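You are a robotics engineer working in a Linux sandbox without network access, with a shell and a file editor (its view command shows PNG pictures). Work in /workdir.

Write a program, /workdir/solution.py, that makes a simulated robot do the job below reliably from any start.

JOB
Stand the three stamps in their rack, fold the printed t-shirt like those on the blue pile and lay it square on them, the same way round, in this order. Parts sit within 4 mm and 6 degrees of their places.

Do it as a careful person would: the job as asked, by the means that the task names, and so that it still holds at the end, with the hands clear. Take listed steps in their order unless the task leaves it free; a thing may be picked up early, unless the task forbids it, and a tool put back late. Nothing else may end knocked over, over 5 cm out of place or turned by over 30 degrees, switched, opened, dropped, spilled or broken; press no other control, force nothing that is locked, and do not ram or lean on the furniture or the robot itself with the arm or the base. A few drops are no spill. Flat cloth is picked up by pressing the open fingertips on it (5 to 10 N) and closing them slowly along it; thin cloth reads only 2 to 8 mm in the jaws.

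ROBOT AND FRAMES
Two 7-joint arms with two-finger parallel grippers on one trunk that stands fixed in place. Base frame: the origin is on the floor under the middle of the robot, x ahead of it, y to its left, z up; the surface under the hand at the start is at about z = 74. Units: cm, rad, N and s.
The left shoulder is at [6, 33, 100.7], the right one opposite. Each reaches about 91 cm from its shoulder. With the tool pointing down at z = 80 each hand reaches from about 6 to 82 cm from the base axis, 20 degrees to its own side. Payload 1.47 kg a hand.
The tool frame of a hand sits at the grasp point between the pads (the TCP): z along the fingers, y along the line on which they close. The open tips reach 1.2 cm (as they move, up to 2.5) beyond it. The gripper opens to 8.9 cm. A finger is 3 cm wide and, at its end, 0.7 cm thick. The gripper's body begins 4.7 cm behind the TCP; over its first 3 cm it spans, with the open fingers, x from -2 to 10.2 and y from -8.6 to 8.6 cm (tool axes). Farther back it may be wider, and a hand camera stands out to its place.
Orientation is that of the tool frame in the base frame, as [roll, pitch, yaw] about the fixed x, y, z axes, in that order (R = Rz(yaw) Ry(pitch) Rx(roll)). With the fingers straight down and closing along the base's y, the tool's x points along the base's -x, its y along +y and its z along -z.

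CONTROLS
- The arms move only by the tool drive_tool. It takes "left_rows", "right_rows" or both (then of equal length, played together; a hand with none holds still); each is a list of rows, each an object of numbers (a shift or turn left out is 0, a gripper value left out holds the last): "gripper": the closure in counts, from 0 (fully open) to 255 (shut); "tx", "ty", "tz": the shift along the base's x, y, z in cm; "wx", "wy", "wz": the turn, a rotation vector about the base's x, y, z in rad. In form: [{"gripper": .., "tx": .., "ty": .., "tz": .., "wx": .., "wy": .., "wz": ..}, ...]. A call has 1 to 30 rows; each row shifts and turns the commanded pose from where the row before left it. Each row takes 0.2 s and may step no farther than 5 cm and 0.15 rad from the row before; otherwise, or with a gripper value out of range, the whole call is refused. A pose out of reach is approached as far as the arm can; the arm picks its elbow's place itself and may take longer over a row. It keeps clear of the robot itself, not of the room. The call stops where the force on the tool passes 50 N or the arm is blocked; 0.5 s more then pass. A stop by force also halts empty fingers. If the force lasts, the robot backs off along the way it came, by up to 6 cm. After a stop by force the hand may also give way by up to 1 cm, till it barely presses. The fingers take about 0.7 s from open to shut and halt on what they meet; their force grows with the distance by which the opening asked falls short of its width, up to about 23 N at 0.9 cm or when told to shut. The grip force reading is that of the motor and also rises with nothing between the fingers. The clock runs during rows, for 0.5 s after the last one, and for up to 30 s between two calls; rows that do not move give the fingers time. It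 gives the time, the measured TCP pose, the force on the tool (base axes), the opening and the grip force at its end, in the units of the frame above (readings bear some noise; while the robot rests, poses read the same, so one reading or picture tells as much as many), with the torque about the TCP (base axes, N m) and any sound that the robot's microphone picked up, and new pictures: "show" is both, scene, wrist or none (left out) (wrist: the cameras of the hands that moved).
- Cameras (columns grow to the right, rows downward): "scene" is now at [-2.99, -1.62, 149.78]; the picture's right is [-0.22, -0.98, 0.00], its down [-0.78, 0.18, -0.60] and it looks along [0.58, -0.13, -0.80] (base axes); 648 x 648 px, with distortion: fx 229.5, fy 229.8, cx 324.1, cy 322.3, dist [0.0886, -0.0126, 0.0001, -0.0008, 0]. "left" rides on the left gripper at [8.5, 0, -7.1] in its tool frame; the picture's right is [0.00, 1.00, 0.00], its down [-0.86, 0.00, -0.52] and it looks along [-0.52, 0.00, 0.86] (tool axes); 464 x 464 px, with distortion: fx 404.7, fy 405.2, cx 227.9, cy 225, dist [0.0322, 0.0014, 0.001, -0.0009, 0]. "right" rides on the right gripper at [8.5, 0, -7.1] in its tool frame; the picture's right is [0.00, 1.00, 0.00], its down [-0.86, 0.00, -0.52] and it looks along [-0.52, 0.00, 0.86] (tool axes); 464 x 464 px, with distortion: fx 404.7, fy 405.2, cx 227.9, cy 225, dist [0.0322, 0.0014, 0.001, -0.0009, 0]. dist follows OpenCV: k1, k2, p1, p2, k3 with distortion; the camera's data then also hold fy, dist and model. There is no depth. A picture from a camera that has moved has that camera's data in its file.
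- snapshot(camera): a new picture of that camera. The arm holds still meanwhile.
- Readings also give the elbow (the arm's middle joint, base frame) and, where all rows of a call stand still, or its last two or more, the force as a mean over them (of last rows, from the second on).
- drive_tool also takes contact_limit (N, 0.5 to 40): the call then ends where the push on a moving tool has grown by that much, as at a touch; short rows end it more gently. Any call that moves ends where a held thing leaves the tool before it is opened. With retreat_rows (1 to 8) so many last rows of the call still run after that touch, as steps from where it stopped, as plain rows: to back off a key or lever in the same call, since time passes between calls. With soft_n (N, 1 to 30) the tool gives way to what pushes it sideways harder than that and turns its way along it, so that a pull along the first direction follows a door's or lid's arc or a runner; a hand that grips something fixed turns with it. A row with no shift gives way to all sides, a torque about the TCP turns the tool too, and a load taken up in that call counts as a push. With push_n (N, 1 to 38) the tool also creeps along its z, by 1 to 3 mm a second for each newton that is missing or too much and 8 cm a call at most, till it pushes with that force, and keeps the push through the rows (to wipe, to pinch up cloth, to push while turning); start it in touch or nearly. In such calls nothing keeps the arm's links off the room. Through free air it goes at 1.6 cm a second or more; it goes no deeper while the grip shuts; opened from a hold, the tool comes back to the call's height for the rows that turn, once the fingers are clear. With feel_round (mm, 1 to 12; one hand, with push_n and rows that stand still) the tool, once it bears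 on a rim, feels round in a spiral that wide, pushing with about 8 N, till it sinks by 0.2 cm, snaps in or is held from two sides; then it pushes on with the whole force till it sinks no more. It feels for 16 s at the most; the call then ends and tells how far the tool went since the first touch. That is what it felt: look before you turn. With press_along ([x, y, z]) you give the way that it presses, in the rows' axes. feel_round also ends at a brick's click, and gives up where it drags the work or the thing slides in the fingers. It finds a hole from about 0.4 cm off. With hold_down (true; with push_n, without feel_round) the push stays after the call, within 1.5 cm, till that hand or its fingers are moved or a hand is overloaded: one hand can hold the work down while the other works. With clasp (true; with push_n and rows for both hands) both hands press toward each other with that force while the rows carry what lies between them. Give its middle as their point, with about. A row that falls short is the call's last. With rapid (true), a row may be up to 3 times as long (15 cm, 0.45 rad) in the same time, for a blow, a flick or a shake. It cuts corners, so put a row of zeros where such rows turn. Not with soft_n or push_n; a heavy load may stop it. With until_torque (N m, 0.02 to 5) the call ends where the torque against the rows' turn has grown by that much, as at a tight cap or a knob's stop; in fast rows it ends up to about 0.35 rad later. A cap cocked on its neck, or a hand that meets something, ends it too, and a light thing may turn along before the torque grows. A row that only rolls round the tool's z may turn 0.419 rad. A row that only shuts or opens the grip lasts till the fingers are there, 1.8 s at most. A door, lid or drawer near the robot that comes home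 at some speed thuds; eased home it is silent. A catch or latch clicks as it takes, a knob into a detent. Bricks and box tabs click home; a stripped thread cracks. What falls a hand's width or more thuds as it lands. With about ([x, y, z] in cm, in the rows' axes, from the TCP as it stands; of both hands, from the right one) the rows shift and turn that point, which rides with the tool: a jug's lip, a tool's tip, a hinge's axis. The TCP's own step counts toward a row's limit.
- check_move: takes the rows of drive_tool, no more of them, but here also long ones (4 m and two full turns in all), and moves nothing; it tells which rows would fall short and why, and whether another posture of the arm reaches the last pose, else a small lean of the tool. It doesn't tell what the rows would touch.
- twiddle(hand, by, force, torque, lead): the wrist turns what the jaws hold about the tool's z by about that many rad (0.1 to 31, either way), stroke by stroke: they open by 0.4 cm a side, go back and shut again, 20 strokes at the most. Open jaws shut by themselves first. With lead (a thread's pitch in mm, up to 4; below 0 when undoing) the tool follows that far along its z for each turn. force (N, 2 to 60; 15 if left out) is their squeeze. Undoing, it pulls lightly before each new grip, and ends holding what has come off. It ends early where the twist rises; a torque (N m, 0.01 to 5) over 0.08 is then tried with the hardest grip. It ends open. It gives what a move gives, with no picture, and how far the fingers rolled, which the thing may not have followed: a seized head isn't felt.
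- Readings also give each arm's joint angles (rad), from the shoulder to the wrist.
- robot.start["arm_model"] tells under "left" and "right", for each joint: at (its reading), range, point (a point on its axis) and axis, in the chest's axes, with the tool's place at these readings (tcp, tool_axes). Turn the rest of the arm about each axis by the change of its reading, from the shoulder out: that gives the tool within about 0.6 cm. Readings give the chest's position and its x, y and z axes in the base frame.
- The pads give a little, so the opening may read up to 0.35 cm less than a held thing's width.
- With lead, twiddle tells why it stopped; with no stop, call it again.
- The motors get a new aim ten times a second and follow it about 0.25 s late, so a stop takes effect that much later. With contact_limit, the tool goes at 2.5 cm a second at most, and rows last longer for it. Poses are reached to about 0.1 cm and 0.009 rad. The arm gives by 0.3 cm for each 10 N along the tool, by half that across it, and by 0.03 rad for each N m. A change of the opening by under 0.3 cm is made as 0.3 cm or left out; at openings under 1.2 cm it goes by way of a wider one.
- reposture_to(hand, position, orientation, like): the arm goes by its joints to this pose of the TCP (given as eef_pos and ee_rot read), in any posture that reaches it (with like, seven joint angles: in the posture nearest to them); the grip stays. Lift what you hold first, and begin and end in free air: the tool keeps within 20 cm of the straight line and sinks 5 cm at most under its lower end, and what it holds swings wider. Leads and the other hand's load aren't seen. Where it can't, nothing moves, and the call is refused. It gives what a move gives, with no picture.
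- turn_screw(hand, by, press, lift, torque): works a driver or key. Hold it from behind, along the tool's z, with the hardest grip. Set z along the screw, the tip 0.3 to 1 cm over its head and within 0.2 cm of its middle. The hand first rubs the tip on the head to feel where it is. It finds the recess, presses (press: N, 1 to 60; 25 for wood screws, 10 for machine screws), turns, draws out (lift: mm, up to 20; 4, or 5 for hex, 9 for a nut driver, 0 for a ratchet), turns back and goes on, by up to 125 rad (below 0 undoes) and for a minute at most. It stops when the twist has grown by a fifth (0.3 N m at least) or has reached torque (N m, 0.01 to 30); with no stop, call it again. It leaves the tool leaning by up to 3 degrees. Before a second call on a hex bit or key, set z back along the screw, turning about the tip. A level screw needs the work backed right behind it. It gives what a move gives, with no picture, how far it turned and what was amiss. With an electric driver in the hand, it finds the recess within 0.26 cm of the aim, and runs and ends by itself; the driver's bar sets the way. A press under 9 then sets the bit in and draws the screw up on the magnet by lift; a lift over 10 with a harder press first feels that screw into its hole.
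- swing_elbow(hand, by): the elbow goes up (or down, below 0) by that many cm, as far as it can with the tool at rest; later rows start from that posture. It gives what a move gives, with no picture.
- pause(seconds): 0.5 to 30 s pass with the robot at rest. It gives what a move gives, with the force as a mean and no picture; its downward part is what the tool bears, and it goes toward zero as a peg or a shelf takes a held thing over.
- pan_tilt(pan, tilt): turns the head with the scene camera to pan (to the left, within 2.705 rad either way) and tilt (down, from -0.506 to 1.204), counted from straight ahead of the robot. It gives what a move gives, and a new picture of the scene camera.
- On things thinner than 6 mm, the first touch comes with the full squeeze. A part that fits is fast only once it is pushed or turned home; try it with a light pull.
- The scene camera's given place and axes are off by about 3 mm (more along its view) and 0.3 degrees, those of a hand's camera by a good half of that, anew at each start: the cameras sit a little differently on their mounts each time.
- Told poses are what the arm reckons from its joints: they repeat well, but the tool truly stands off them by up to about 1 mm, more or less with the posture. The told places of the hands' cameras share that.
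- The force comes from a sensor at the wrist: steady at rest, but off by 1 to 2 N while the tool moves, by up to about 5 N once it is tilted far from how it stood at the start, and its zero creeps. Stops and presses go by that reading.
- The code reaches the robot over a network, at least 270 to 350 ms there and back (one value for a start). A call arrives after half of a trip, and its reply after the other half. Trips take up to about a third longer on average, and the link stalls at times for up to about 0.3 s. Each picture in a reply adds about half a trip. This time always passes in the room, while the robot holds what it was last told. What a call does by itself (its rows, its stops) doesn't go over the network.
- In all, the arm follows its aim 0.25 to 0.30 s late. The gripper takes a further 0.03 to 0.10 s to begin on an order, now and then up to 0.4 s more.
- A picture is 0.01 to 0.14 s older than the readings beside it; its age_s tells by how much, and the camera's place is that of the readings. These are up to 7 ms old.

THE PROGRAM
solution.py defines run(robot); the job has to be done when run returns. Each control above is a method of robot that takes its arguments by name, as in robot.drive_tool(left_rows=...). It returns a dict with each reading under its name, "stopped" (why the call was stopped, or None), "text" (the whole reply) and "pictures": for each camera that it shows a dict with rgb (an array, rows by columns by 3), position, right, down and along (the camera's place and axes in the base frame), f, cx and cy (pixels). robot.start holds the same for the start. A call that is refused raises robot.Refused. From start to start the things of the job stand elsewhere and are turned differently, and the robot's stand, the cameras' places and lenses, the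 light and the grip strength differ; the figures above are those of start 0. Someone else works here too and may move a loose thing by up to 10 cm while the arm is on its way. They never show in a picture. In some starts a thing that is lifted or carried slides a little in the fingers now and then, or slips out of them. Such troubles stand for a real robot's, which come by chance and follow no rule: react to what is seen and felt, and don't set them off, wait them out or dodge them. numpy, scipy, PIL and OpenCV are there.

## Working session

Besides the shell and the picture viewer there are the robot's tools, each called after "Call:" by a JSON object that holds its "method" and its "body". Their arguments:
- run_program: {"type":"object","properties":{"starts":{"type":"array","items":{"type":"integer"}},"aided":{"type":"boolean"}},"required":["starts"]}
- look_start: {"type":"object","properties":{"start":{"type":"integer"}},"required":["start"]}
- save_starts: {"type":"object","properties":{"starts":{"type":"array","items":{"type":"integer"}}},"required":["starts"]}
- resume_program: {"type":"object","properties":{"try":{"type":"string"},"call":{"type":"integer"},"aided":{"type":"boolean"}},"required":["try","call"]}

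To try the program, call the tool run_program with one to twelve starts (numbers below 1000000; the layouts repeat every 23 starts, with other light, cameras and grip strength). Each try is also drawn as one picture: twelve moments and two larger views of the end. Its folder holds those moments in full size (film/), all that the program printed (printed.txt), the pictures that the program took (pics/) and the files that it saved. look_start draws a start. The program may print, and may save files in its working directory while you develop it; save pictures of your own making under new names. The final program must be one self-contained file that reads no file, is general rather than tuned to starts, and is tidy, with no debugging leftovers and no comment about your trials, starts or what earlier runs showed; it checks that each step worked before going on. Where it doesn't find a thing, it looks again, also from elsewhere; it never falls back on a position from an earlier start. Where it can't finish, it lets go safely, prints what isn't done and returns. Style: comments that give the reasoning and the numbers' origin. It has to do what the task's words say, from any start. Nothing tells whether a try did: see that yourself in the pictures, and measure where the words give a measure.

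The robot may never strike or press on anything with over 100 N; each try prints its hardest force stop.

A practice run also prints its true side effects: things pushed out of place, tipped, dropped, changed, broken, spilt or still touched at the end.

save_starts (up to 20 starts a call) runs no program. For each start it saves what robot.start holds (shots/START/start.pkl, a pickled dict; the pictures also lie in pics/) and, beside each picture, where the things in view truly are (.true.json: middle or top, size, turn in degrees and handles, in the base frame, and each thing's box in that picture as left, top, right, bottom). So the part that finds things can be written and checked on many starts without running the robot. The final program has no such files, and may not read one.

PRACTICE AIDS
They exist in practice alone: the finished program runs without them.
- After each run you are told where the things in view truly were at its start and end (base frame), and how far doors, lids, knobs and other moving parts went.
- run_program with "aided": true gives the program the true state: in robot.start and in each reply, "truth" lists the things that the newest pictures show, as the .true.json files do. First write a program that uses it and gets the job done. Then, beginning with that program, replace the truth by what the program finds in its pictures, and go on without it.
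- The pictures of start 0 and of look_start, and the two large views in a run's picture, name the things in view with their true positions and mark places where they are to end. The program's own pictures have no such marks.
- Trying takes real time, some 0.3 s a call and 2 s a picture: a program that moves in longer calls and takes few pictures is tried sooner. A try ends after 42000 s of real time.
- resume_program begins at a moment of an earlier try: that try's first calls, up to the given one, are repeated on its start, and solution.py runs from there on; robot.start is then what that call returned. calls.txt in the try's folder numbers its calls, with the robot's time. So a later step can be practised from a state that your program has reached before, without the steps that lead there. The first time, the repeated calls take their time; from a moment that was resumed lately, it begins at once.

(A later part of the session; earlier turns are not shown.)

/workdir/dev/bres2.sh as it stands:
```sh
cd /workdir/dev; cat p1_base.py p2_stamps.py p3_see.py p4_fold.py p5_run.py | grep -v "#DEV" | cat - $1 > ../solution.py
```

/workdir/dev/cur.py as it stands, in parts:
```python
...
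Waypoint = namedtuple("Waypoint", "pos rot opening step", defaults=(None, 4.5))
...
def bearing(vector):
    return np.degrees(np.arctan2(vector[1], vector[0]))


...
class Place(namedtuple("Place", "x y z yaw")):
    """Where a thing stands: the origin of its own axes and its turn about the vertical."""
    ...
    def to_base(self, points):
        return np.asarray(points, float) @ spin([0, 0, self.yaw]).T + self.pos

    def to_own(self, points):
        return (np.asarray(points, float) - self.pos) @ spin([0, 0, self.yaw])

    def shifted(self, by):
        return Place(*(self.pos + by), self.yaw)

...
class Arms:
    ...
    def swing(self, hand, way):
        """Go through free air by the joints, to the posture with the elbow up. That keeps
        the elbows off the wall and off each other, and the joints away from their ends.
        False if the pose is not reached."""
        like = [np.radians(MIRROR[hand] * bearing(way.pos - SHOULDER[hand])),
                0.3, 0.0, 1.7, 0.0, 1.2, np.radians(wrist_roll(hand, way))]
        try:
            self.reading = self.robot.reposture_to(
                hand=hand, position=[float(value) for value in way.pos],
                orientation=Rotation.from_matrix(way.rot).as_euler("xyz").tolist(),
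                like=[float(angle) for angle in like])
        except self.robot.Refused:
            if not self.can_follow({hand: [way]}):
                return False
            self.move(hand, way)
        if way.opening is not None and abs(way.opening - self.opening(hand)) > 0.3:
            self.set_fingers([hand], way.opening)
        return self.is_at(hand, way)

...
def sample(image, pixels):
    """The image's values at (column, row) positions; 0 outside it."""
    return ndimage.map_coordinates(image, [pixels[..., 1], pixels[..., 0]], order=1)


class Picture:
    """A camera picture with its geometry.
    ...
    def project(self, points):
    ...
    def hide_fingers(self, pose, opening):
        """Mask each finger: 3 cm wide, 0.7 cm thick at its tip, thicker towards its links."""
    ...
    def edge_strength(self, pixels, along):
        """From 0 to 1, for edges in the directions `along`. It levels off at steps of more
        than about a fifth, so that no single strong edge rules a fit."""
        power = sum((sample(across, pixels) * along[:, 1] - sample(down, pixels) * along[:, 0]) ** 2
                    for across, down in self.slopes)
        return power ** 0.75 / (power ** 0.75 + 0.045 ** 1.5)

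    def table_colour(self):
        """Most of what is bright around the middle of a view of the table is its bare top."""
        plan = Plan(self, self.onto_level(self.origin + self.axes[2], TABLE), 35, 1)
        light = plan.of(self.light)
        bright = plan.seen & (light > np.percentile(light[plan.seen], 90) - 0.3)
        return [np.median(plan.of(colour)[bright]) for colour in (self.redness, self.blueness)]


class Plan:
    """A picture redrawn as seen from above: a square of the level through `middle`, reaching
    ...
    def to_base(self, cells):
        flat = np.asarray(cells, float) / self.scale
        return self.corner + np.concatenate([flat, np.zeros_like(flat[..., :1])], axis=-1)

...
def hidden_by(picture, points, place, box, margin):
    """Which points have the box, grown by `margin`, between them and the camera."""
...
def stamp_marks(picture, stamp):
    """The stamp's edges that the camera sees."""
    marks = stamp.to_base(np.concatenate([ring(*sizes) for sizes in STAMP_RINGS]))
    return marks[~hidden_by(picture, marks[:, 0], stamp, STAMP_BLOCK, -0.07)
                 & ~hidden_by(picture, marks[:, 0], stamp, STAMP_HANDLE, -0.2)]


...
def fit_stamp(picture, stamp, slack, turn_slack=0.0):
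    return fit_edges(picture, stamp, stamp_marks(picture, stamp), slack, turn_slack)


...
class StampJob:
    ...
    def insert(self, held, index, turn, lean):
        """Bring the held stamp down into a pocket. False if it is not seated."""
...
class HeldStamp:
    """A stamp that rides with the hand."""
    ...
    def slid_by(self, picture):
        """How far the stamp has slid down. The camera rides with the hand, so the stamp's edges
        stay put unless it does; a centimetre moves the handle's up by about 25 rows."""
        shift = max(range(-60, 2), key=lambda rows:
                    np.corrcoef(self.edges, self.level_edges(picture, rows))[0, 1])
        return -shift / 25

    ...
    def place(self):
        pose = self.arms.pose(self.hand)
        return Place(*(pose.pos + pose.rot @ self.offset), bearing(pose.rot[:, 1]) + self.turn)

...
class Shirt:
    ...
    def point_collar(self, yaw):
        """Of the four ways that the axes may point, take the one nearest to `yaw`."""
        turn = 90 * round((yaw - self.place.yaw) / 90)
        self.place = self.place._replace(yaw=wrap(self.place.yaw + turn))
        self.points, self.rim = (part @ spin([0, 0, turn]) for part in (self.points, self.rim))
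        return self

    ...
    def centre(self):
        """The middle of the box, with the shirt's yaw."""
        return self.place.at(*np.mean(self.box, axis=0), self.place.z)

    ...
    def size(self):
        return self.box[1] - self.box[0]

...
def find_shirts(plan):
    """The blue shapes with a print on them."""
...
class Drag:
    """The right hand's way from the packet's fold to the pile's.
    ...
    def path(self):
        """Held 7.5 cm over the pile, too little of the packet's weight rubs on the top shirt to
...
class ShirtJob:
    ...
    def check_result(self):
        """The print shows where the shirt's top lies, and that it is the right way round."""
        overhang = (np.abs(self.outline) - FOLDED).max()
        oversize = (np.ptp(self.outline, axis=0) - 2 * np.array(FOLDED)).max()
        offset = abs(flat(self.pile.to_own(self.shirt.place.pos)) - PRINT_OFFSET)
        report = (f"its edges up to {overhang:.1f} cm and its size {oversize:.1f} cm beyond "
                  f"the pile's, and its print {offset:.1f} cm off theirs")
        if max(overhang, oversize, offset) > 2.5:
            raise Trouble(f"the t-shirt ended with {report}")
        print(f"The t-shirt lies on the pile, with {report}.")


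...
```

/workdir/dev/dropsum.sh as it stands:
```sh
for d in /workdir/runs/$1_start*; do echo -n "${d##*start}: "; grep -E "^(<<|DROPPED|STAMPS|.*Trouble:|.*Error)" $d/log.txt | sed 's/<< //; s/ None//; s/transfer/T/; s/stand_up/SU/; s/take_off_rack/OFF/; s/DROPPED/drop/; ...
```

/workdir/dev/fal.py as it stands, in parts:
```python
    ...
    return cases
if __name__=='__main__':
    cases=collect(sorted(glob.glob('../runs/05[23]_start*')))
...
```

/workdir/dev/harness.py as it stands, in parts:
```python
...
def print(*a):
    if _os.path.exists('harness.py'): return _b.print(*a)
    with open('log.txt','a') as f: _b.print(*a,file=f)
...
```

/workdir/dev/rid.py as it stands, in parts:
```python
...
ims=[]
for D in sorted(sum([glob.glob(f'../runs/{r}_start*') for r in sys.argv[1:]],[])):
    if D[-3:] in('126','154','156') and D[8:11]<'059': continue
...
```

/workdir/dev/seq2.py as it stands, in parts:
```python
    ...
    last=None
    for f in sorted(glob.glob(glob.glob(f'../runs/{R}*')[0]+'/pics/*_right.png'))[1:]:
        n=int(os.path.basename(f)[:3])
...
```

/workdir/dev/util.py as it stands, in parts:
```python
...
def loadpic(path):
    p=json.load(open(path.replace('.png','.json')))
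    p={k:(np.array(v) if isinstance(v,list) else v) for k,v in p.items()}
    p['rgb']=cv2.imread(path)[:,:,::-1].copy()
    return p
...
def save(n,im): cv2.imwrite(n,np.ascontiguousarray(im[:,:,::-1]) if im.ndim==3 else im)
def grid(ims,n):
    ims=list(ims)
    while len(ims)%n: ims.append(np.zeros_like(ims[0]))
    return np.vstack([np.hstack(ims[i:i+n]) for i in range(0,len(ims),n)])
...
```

```bash
cd /workdir/dev && cat > skew.py <<'E'
import sys; sys.path.insert(0,'/workdir/dev')
from util import *
import cur as S
from multiprocessing import Pool
def shirt(f,tc,z):
    p=loadpic(f); P=S.Picture(p,tc); P.clear[280:,:75]=0; P.clear[280:,-85:]=0
    aim=p['position']+(z-p['position'][2])/p['along'][2]*p['along']
    return P,p,min(S.find_shirts(S.Plan(P,aim,42,6)),key=lambda s:np.linalg.norm(s.place.pos-aim))
def one(D):
  try:
    if 'lies on the pile' not in open(D+'/printed.txt').read() and not glob.glob(D+'/log.txt'): return None
    fs=sorted(glob.glob(D+'/pics/*_right.png'))
    tc=S.Picture(loadpic(fs[1])).table_colour()
    last=loadpic(fs[-1])['position']; k=len(fs)-1
    while np.linalg.norm(loadpic(fs[k-1])['position']-last)<.3: k-=1
    pile=shirt(fs[1],tc,S.PILE_TOP)[2].point_collar(0).centre
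    pk=shirt(fs[k-1],tc,S.TABLE+2)[2].point_collar(pile.yaw+40)
    drag=S.Drag(pk.centre._replace(z=S.TABLE+1.2),pk.size[0],pile)
    res=dict(D=D[8:],n=int(D.split('start')[1]),pile=tuple(pile),rel=pile.to_own(pk.centre.pos)[:2],turn=pk.place.yaw-pile.yaw,side=drag.sideways,size=pk.size,ims=[],sh=[])
    for f in (fs[k],fs[-1]):
        P,p,sh=shirt(f,tc,S.PILE_TOP+1.5); sh.point_collar(pile.yaw)
        o=pile.to_own(sh.place.to_base(sh.rim)); s=o[o[:,0]>3,1]; t=o[o[:,0]<-3,1]
        res['sh'].append((s.max()-9.45,-s.min()-9.45,t.max()-9.45,-t.min()-9.45,pile.to_own(sh.place.pos)[1]))
        g=np.arange(-14,14,.125); pts=pile._replace(z=S.PILE_TOP+1.5).to_base(np.stack([*np.meshgrid(-g,-g,indexing='ij'),np.zeros((len(g),len(g)))],-1))
        uv=P.project(pts).astype(np.float32); im=cv2.remap(p['rgb'],uv[...,0],uv[...,1],cv2.INTER_CUBIC)
        res['ims'].append((255*(im/255)**.7).astype(np.uint8))
    return res
  except Exception as e: print(D,repr(e)[:80])
if __name__=='__main__':
    Ds=sorted(sum([glob.glob(f'../runs/{r}_start*') for r in sys.argv[1:]],[]))
    R=[r for r in Pool(4).map(one,Ds) if r]
    pickle.dump(R,open('skew.pkl','wb'))
    for r in sorted(R,key=lambda r:(r['n']%23)):
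        print('L%2d'%(r['n']%23),r['D'].replace('_start',' ').ljust(9),'pile %3.0f %3.0f %3.0f'%(r['pile'][0],r['pile'][1],r['pile'][3]),'rel %4.1f %4.1f turn %2.0f side %2d'%(*r['rel'],r['turn'],r['side']),*['| %4.1f %4.1f  %4.1f %4.1f p %4.1f'%s for s in r['sh']])
E
nproc; time python skew.py 041 057 058 066 067
```

```text
2
L 0 057 138   pile  55 -59  -2 rel 29.0  7.6 turn 21 side  0 |  0.1 -0.5  -0.6 -0.6 p -0.0 |  0.2 -0.2  -0.5 -0.5 p -0.4
L 0 067 161   pile  55 -59  -2 rel 29.0  7.6 turn 21 side  0 | -0.0  0.5  -0.6 -0.4 p -0.2 | -0.0  0.5  -0.8 -0.1 p -0.6
L 1 057 139   pile  52 -53  -4 rel 29.2  9.1 turn 24 side  0 | -0.6  1.5  -1.2 -0.2 p -0.6 | -0.7  1.5  -1.0  0.3 p -0.8
L 1 067 162   pile  52 -53  -5 rel 29.1  7.6 turn 22 side  0 |  0.3 -0.3  -0.4 -0.6 p -0.3 |  0.2  0.0  -0.5 -0.3 p -0.6
L 2 057 140   pile  56 -49  -6 rel 28.3  7.9 turn 23 side  0 |  0.6  0.4  -0.8 -0.1 p -1.2 |  0.6  0.4  -0.7  0.1 p -1.1
L 2 066 1037  pile  56 -49  -6 rel 28.8  7.7 turn 22 side  0 |  0.4 -0.9  -0.3 -0.5 p -0.3 |  0.4 -0.9  -0.3 -0.3 p -0.6
L 2 067 163   pile  57 -49  -5 rel 29.1  7.5 turn 22 side  0 |  0.7 -0.6  -0.1 -0.9 p  0.4 |  0.7 -0.5  -0.2 -0.4 p  0.0
L 3 057 141   pile  64 -54  -3 rel 28.6 11.5 turn 33 side 24 | -0.1  0.4  -0.4 -1.5 p -0.1 |  0.0  0.4  -0.2 -1.3 p -0.1
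L 3 066 1038  pile  64 -54  -3 rel 28.5 11.9 turn 32 side 27 | -0.1  0.5  -0.7 -0.6 p -0.5 | -0.0  0.5  -0.6 -0.6 p -0.7
L 3 067 164   pile  64 -54  -2 rel 28.6 12.0 turn 32 side 24 | -0.0 -0.2  -0.7 -0.5 p  0.1 |  0.1  0.4  -0.6 -0.4 p -0.4
L 4 057 142   pile  59 -66  14 rel 28.5  8.4 turn 19 side  3 |  1.2 -0.8  -0.1 -0.7 p  0.1 |  1.3 -0.8  -0.1 -0.7 p  0.2
L 4 067 165   pile  59 -66  14 rel 28.8  8.6 turn 23 side  9 | -0.3  0.6  -1.0 -0.0 p -1.2 | -0.5  1.3  -0.3 -0.0 p -0.9
L 5 057 143   pile  56 -44 -10 rel 29.1  7.6 turn 21 side  0 |  0.0 -0.7  -0.7 -0.5 p -0.1 |  0.1 -0.8  -0.7 -0.5 p -0.2
L 5 066 1086  pile  56 -44 -10 rel 28.8  7.4 turn 20 side  0 |  0.4  0.3  -0.3 -0.9 p  0.8 |  0.4  0.4  -0.3 -0.4 p  0.5
L 5 067 166   pile  56 -44 -10 rel 28.9  7.9 turn 22 side  0 |  0.3  0.6  -0.5 -0.1 p  0.4 |  0.3  0.5  -0.4  0.1 p -0.2
L 6 057 144   pile  60 -58  -4 rel 28.8  8.1 turn 22 side 15 |  1.8 -0.8   0.1 -0.9 p  0.3 |  1.8 -0.8   0.2 -0.6 p  0.3
L 6 067 167   pile  60 -58  -3 rel 29.0  8.3 turn 23 side 15 | -0.0  0.4  -0.5 -0.3 p -1.0 |  0.0  0.5  -0.5 -0.2 p -1.3
L 7 058 145   pile  54 -67 -11 rel 28.6 11.6 turn 31 side  9 |  0.9 -0.9   0.3 -1.0 p  0.6 |  0.9 -0.9   0.3 -0.9 p  0.2
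L 7 067 168   pile  54 -67 -11 rel 28.8  7.4 turn 22 side 12 |  1.0 -0.9   0.3 -1.2 p -0.3 |  1.0 -0.7   0.3 -1.0 p -0.5
L 8 041 123   pile  47 -55  -2 rel 28.9  7.7 turn 20 side  0 |  1.0 -0.6  -0.1 -0.7 p  0.3 |  1.1 -0.6   0.2 -0.6 p  0.3
L 8 058 146   pile  47 -55  -1 rel 29.0  7.3 turn 19 side  0 |  1.1 -0.5  -0.3 -0.7 p  0.5 |  1.0 -0.1  -0.3 -0.2 p  0.1
L 8 066 1020  pile  47 -55  -0 rel 29.2  7.0 turn 19 side  0 |  0.3 -0.3   0.1 -1.1 p  0.4 |  0.3 -0.3   0.2 -1.0 p  0.3
L 8 066 1089  pile  47 -55  -2 rel 28.8  7.6 turn 21 side  0 | -0.3  0.2  -1.0 -0.4 p  0.0 | -0.5  0.6  -0.9  0.1 p -0.5
L 8 067 169   pile  47 -55  -2 rel 28.7  7.7 turn 20 side  0 |  0.1 -0.9  -0.8 -1.0 p -0.2 |  0.1 -0.7  -0.9 -0.7 p -0.6
L 9 041 124   pile  54 -57  12 rel 29.2  7.8 turn 22 side  0 | -0.3  0.4  -0.9 -0.3 p -0.4 | -0.3  0.4  -0.8 -0.2 p -0.4
L 9 058 147   pile  54 -56  11 rel 28.9  7.7 turn 19 side  0 |  0.4 -0.2  -0.6 -0.2 p -0.3 |  0.2 -0.0  -0.6 -0.2 p -0.7
L 9 066 1021  pile  55 -56  12 rel 29.0  7.2 turn 20 side  0 | -0.5 -0.1  -1.0 -0.8 p -0.5 | -0.5 -0.0  -1.1 -0.6 p -0.6
L 9 067 170   pile  54 -56  12 rel 28.9  7.6 turn 20 side  0 |  0.2 -0.5  -0.7 -1.0 p -0.1 |  0.2 -0.4  -0.7 -0.5 p -0.5
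L10 041 125   pile  50 -53   4 rel 29.3  7.5 turn 20 side  0 |  0.3  0.4  -0.3 -0.5 p -0.1 |  0.3  0.6  -0.3 -0.0 p -0.5
L10 057 148   pile  50 -53   4 rel 29.0  7.4 turn 20 side  0 |  0.5 -0.3  -0.3 -1.1 p -0.0 |  0.5 -0.2  -0.3 -0.8 p -0.3
L11 057 149   pile  70 -69  -6 rel 18.2 24.3 turn 74 side 42 |  0.7 -1.0  -0.7 -1.5 p  0.2 |  0.9 -1.0  -0.4 -1.5 p  0.4
L11 066 1023  pile  70 -69  -6 rel 16.1 24.9 turn 76 side 42 |  1.9 -1.0  -0.2 -1.4 p  0.2 |  1.8 -1.0  -0.2 -1.3 p  0.1
L12 041 127   pile  68 -70  -2 rel 20.4 23.1 turn 66 side 36 |  0.7 -0.9  -0.5 -1.4 p  0.3 |  0.9 -0.8  -0.3 -1.2 p  0.1
L12 058 150   pile  68 -70  -3 rel 20.4 21.7 turn 52 side 30 | -0.5  0.2  -1.1 -0.8 p -1.0 | -0.5  0.1  -1.0 -0.6 p -0.8
L12 066 1070  pile  68 -70  -2 rel 20.4 23.2 turn 65 side 36 |  1.8 -1.0   0.2 -1.4 p  0.7 |  1.8 -1.0   0.2 -1.4 p  0.5
L13 041 128   pile  53 -71  27 rel 29.3  7.0 turn 20 side  0 |  1.2 -0.1  -0.1 -0.9 p  0.7 |  1.4  0.0   0.1 -0.6 p  0.6
L13 058 151   pile  52 -71  26 rel 28.8  7.6 turn 18 side  0 | -0.1 -0.3  -0.3 -0.9 p -0.0 | -0.1 -0.1  -0.2 -0.6 p -0.4
L14 041 129   pile  60 -68   4 rel 28.8  8.6 turn 22 side 18 |  0.7 -1.0  -0.3 -1.2 p -0.0 |  0.9 -1.0  -0.2 -1.1 p  0.1
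L14 058 152   pile  60 -68   5 rel 28.9  7.4 turn 19 side 18 |  0.1 -0.3   0.1 -1.3 p -0.2 |  0.1 -0.2   0.1 -1.0 p -0.8
L15 041 130   pile  45 -50  15 rel 29.1  7.5 turn 20 side  0 | -0.1 -0.2  -0.7 -0.6 p -0.3 | -0.1 -0.2  -0.6 -0.4 p -0.4
L15 058 153   pile  45 -50  14 rel 29.1  7.4 turn 20 side  0 | -0.0  0.1  -0.7 -0.6 p -0.3 |  0.0  0.1  -0.4 -0.6 p -0.2
L15 066 1027  pile  45 -50  14 rel 28.9  7.6 turn 20 side  0 |  0.5 -0.8  -0.4 -1.0 p  0.0 |  0.6 -0.9  -0.3 -1.1 p  0.1
L16 041 131   pile  50 -61  15 rel 29.1  7.9 turn 21 side  0 | -0.6  0.4  -1.2 -0.3 p -1.2 | -0.6  0.5  -1.2 -0.2 p -1.3
L16 066 1005  pile  50 -61  15 rel 28.8  7.6 turn 18 side  0 |  0.1  0.1  -0.6 -0.8 p  0.3 |  0.1  0.2  -0.5 -0.4 p -0.1
L17 041 132   pile  57 -47  10 rel 29.2  7.4 turn 21 side  0 |  0.3  0.0  -0.7 -0.4 p -0.2 |  0.3  0.1  -0.7 -0.3 p -0.3
L18 041 133   pile  58 -65 -13 rel 27.0 15.6 turn 42 side 15 | -0.5  0.4  -0.5 -1.0 p  0.4 | -0.5  0.7  -0.4 -0.6 p  0.1
L19 041 134   pile  68 -66 -12 rel 17.9 24.7 turn 73 side 30 | -0.6  0.6  -0.7 -0.7 p -0.8 | -0.6  0.6  -0.5 -0.7 p -0.8
L19 058 157   pile  68 -65 -12 rel 17.4 23.9 turn 67 side 30 |  0.7 -0.6  -0.2 -0.6 p  0.2 |  0.6 -0.6  -0.2 -0.5 p  0.0
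L19 066 1054  pile  68 -66 -12 rel 18.0 23.5 turn 68 side 30 | -0.8  2.4   0.1 -0.0 p -0.7 | -0.7  1.6   0.4 -0.4 p -0.3
L20 057 135   pile  62 -49 -14 rel 26.9 14.9 turn 41 side 21 | -0.9  1.0  -1.2 -0.6 p -0.9 | -0.8  1.0  -0.9 -0.6 p -0.8
L20 058 158   pile  62 -48 -14 rel 27.2 15.4 turn 39 side 18 |  1.1  0.1   0.4 -0.4 p  0.1 |  1.1  0.3   0.4  0.2 p -0.2
L20 066 1032  pile  62 -49 -14 rel 27.0 15.0 turn 41 side 21 |  0.4 -0.1  -0.7 -0.6 p -0.4 |  0.4  0.0  -0.8 -0.5 p -0.6
L21 057 136   pile  51 -57   5 rel 28.7  7.6 turn 20 side  0 | -0.2  0.3  -0.7 -0.5 p -0.4 | -0.2  0.3  -0.7 -0.3 p -0.5
L21 067 159   pile  51 -56   6 rel 29.2  7.3 turn 20 side  0 |  0.9 -0.3   0.0 -1.0 p  0.9 |  1.0 -0.2   0.2 -0.8 p  0.6
L22 057 137   pile  61 -59   1 rel 28.9  7.6 turn 24 side 18 | -0.7  0.5  -0.6 -0.6 p -0.1 | -0.7  1.1  -0.5 -0.5 p -0.4
L22 067 160   pile  61 -59   1 rel 29.1  8.0 turn 24 side 18 |  0.5 -0.5  -0.4 -1.0 p  0.1 |  0.4  0.1  -0.4 -0.8 p -0.2
real	0m22.521s
user	0m40.738s
sys	0m2.115s
```

```bash
cd /workdir/dev && cat > sl.py <<'E'
from util import *
pairs=[('067_start162',37,38),('067_start162',111,112),('067_start162',128,130),('067_start162',146,147),('067_start168',17,18),('067_start168',20,22),('067_start168',41,42),('066_start1089',37,38),('066_start1089',76,77),('066_start1037',17,18),('066_start1037',38,40),('066_start1021',56,57)]
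ims=[]
for R,a,b in pairs:
    for n in (a,b):
        im=loadpic(f'../runs/{R}/pics/{n:03d}_left.png')['rgb'][170:420,130:330]
        im=(255*(im/255)**.55).astype(np.uint8).copy(); cv2.putText(im,R[-3:]+f' {n}',(3,14),0,.5,(255,0,0),1); ims.append(im)
save('a.png',grid(ims,8))
E
python sl.py; sed -n 17,26p ../runs/067_start168/calls.txt | cut -c1-260
```

```text
17 43.1 s drive_tool
18 43.6 s snapshot
19 47.2 s drive_tool
20 53.3 s drive_tool
21 55.9 s drive_tool
22 57.6 s drive_tool
23 60.9 s reposture_to
24 61.3 s snapshot
25 64.2 s reposture_to
26 64.6 s snapshot
```

View /workdir/dev/a.png

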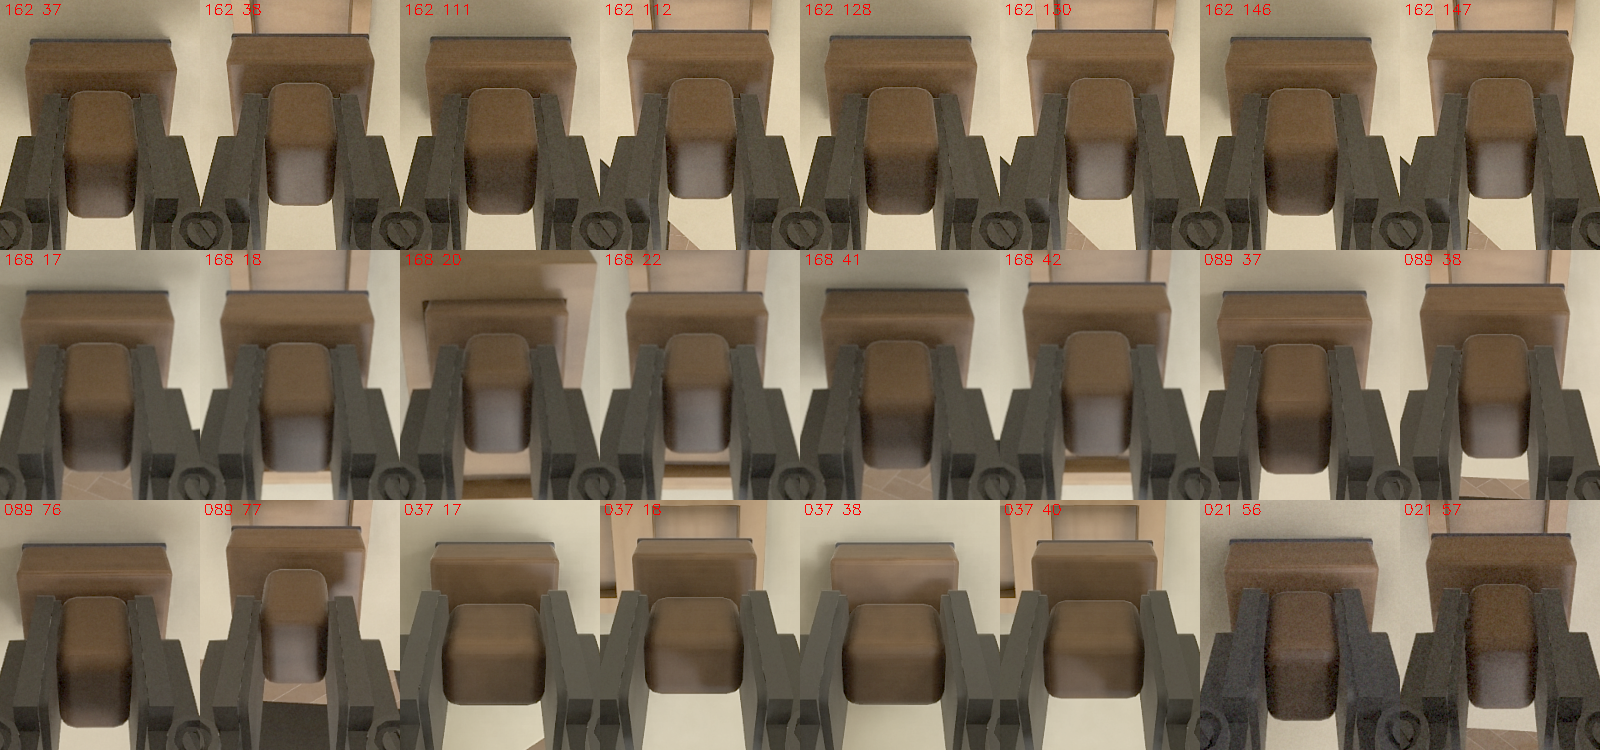

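```bash
cd /workdir/dev && cat > sl2.py <<'E'
from util import *
import cur as S, os,sys
M=np.array([[0,1,0],[-0.857,0,-0.515],[-0.515,0,0.857]])
class FA:
    def __init__(s,f,op):
        s.p=loadpic(f); s.op=op
        A=np.array([s.p['right'],s.p['down'],s.p['along']]); u,_,v=np.linalg.svd(A.T@M); s.rot=u@v; s.pos=s.p['position']-s.rot@S.CAMERA_ON_TOOL
        s.P=S.Picture(s.p); s.P.hide_fingers(s.pose(0),op)
    def pose(s,h): return S.Waypoint(s.pos,s.rot)
    def opening(s,h): return s.op
def held_from(f):
    best=None
    for turn,op in ((0,2.7),(90,1.9)):
        A=FA(f,op); yaw=S.bearing(A.rot[:,1])-90+turn
        mid=A.pos+(2.4-1.1)*A.rot[:,2]
        st,fit=S.fit_stamp(A.P,S.Place(*mid[:2],74,yaw),0.3)
        if best is None or fit>best[0]: best=(fit,A,st,op)
    fit,A,st,op=best
    return S.HeldStamp(A,'left',A.P,st),fit,op
pairs=[('067_start162',37,38),('067_start162',111,112),('067_start162',128,130),('067_start162',146,147),('067_start168',17,18),('067_start168',17,22),('067_start168',41,42),('066_start1089',37,38),('066_start1089',76,77),('066_start1037',17,18),('066_start1037',38,40),('066_start1021',56,57),('067_start162',18,19),('066_start1037',60,62),('066_start1021',18,19)]
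if __name__=='__main__':
  for R,a,b in pairs:
    H,fit0,op=held_from(f'../runs/{R}/pics/{a:03d}_left.png')
    B=FA(f'../runs/{R}/pics/{b:03d}_left.png',op); H.arms=B
    slid=H.slid_by(B.P); pl=H.place()
    zs=np.arange(-.2,2,.025)
    one=[S.fit_stamp(B.P,pl.shifted((0,0,-z)),0.0) for z in zs]
    def raw(p):
        m=S.stamp_marks(B.P,p); m=m[S.sample(B.P.clear,B.P.project(m[:,0]))>.99]
        al=np.diff(B.P.project(m),axis=1)[:,0]; al/=np.linalg.norm(al,axis=1,keepdims=True)
        return B.P.edge_strength(B.P.project(m[:,0]),al).mean()
    r=[raw(pl.shifted((0,0,-z))) for z in zs]; k=np.argmax(r)
    free=[S.fit_stamp(B.P,pl.shifted((0,0,-z)),0.5) for z in zs[::2]]; j=np.argmax([f[1] for f in free])
    at=S.fit_stamp(B.P,pl.shifted((0,0,-slid)),0.3)
    hx=B.rot[:,0]*(1,1,0); hx/=np.linalg.norm(hx)
    print(R[-4:],a,b,'lean %3.0f fit0 %.2f slid_by %.2f | pure dz %.2f fit %.2f | free dz %.2f dx %.2f fit %.2f | at slid: dx %.2f fit %.2f'%(np.degrees(np.arcsin(-B.rot[2,0])),fit0,slid,zs[k],r[k],zs[::2][j],(free[j][0].pos-pl.pos)@hx,free[j][1],(at[0].pos-pl.pos)@hx,at[1]))
E
python sl2.py
```

```text
t162 37 38 lean   0 fit0 0.56 slid_by 0.36 | pure dz 0.40 fit 0.60 | free dz 0.70 dx -0.20 fit 0.66 | at slid: dx 0.01 fit 0.61
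t162 111 112 lean  -0 fit0 0.65 slid_by 0.60 | pure dz 0.55 fit 0.63 | free dz 0.75 dx -0.12 fit 0.66 | at slid: dx -0.04 fit 0.63
t162 128 130 lean   0 fit0 0.61 slid_by 0.56 | pure dz 0.47 fit 0.61 | free dz 0.80 dx -0.18 fit 0.65 | at slid: dx -0.06 fit 0.62
t162 146 147 lean   0 fit0 0.58 slid_by 0.64 | pure dz 0.55 fit 0.60 | free dz 1.10 dx -0.46 fit 0.65 | at slid: dx -0.06 fit 0.62
t168 17 18 lean   0 fit0 0.55 slid_by 0.00 | pure dz 0.05 fit 0.49 | free dz 0.10 dx 0.09 fit 0.57 | at slid: dx 0.18 fit 0.53
t168 17 22 lean   0 fit0 0.55 slid_by 0.40 | pure dz 0.17 fit 0.53 | free dz 0.65 dx -0.28 fit 0.62 | at slid: dx -0.11 fit 0.59
t168 41 42 lean  -0 fit0 0.58 slid_by 0.36 | pure dz 0.50 fit 0.59 | free dz 0.50 dx 0.00 fit 0.59 | at slid: dx 0.04 fit 0.56
1089 37 38 lean  -0 fit0 0.63 slid_by 0.44 | pure dz 0.52 fit 0.59 | free dz 0.50 dx 0.02 fit 0.61 | at slid: dx 0.06 fit 0.61
1089 76 77 lean   0 fit0 0.58 slid_by 1.00 | pure dz 1.37 fit 0.54 | free dz 1.75 dx -0.22 fit 0.62 | at slid: dx 0.02 fit 0.58
1037 17 18 lean -12 fit0 0.58 slid_by 0.32 | pure dz 0.47 fit 0.61 | free dz 0.30 dx 0.04 fit 0.64 | at slid: dx 0.04 fit 0.64
1037 38 40 lean -12 fit0 0.61 slid_by 0.24 | pure dz 0.22 fit 0.57 | free dz -0.00 dx 0.07 fit 0.61 | at slid: dx -0.01 fit 0.60
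1021 56 57 lean  -0 fit0 0.61 slid_by 0.48 | pure dz 0.40 fit 0.65 | free dz 0.40 dx 0.00 fit 0.65 | at slid: dx -0.04 fit 0.65
t162 18 19 lean  -0 fit0 0.58 slid_by 0.00 | pure dz -0.03 fit 0.56 | free dz 0.25 dx -0.17 fit 0.59 | at slid: dx -0.18 fit 0.57
1037 60 62 lean -12 fit0 0.63 slid_by 0.00 | pure dz -0.03 fit 0.58 | free dz -0.20 dx 0.05 fit 0.62 | at slid: dx -0.01 fit 0.61
1021 18 19 lean   0 fit0 0.63 slid_by 0.00 | pure dz 0.02 fit 0.55 | free dz -0.20 dx -0.02 fit 0.59 | at slid: dx 0.05 fit 0.57
```

```bash
cd /workdir/dev && cat > sl3.py <<'E'
from sl2 import *
from itertools import product
def surface(P,st):
    # points on the stamp's surface behind each pixel of its silhouette
    pts=[]
    for hx,hy,lo,hi in (S.STAMP_BLOCK,S.STAMP_HANDLE):
        g=np.mgrid[-hx:hx:41j,-hy:hy:41j,lo:hi:41j].transpose(1,2,3,0)
        pts+= [g[[0,-1]].reshape(-1,3),g[:,[0,-1]].reshape(-1,3),g[:,:,-1].reshape(-1,3)]
    pts=np.concatenate(pts); b=st.to_base(pts)
    ok=~S.hidden_by(P,b,st,S.STAMP_BLOCK,-.02)&~S.hidden_by(P,b,st,S.STAMP_HANDLE,-.02)&(S.sample(S.ndimage.binary_erosion(P.clear,iterations=4)*1.,P.project(b))>.99)
    return pts[ok]
def e(P,pl,pts): return P.edge_strength(P.project(pl.to_base(pts)),np.array([[1.,0]]))
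for R,a,b in pairs:
    H,fit0,op=held_from(f'../runs/{R}/pics/{a:03d}_left.png'); A=H.arms; st=H.place()
    pts=surface(A.P,st); e0=e(A.P,st,pts)
    B=FA(f'../runs/{R}/pics/{b:03d}_left.png',op); H.arms=B; pl=H.place()
    zs=np.arange(-.2,2,.025); c=np.array([np.corrcoef(e0,e(B.P,pl.shifted((0,0,-z)),pts))[0,1] for z in zs]); k=c.argmax()
    hx=B.rot[:,0]*(1,1,0); hx/=np.linalg.norm(hx)
    fr=max((np.corrcoef(e0,e(B.P,pl.shifted((0,0,-z)+x*hx),pts))[0,1],z,x) for z in zs[::2] for x in np.arange(-.4,.4,.025))
    print(R[-4:],a,b,len(pts),'slid_by %.2f | dz %.2f c %.2f  other %.2f | free c %.2f dz %.2f dx %.2f'%(H.slid_by(B.P),zs[k],c[k],c[np.abs(zs-zs[k])>.25].max(),*fr))
E
python sl3.py
```

```text
t162 37 38 4319 slid_by 0.36 | dz 0.37 c 0.77  other 0.37 | free c 0.78 dz 0.40 dx -0.02
t162 111 112 4363 slid_by 0.60 | dz 0.47 c 0.79  other 0.45 | free c 0.80 dz 0.50 dx -0.02
t162 128 130 4375 slid_by 0.56 | dz 0.42 c 0.77  other 0.44 | free c 0.79 dz 0.50 dx -0.05
t162 146 147 4352 slid_by 0.64 | dz 0.50 c 0.76  other 0.39 | free c 0.78 dz 0.60 dx -0.07
t168 17 18 4191 slid_by 0.00 | dz -0.00 c 0.76  other 0.47 | free c 0.76 dz -0.05 dx 0.03
t168 17 22 4191 slid_by 0.40 | dz 0.17 c 0.40  other 0.30 | free c 0.54 dz 0.90 dx -0.40
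t168 41 42 4319 slid_by 0.36 | dz 0.42 c 0.82  other 0.51 | free c 0.81 dz 0.40 dx 0.03
1089 37 38 4268 slid_by 0.44 | dz 0.47 c 0.87  other 0.49 | free c 0.87 dz 0.50 dx -0.02
1089 76 77 4197 slid_by 1.00 | dz 1.27 c 0.67  other 0.55 | free c 0.77 dz 1.70 dx -0.25
1037 17 18 4576 slid_by 0.32 | dz 0.45 c 0.91  other 0.57 | free c 0.91 dz 0.45 dx 0.00
1037 38 40 4595 slid_by 0.24 | dz 0.22 c 0.92  other 0.58 | free c 0.91 dz 0.25 dx 0.00
1021 56 57 4322 slid_by 0.48 | dz 0.35 c 0.65  other 0.35 | free c 0.65 dz 0.35 dx 0.00
t162 18 19 4313 slid_by 0.00 | dz -0.03 c 0.74  other 0.45 | free c 0.73 dz -0.00 dx 0.00
1037 60 62 4587 slid_by 0.00 | dz -0.00 c 0.93  other 0.58 | free c 0.93 dz -0.00 dx 0.00
1021 18 19 4193 slid_by 0.00 | dz -0.00 c 0.65  other 0.37 | free c 0.65 dz -0.00 dx 0.03
```

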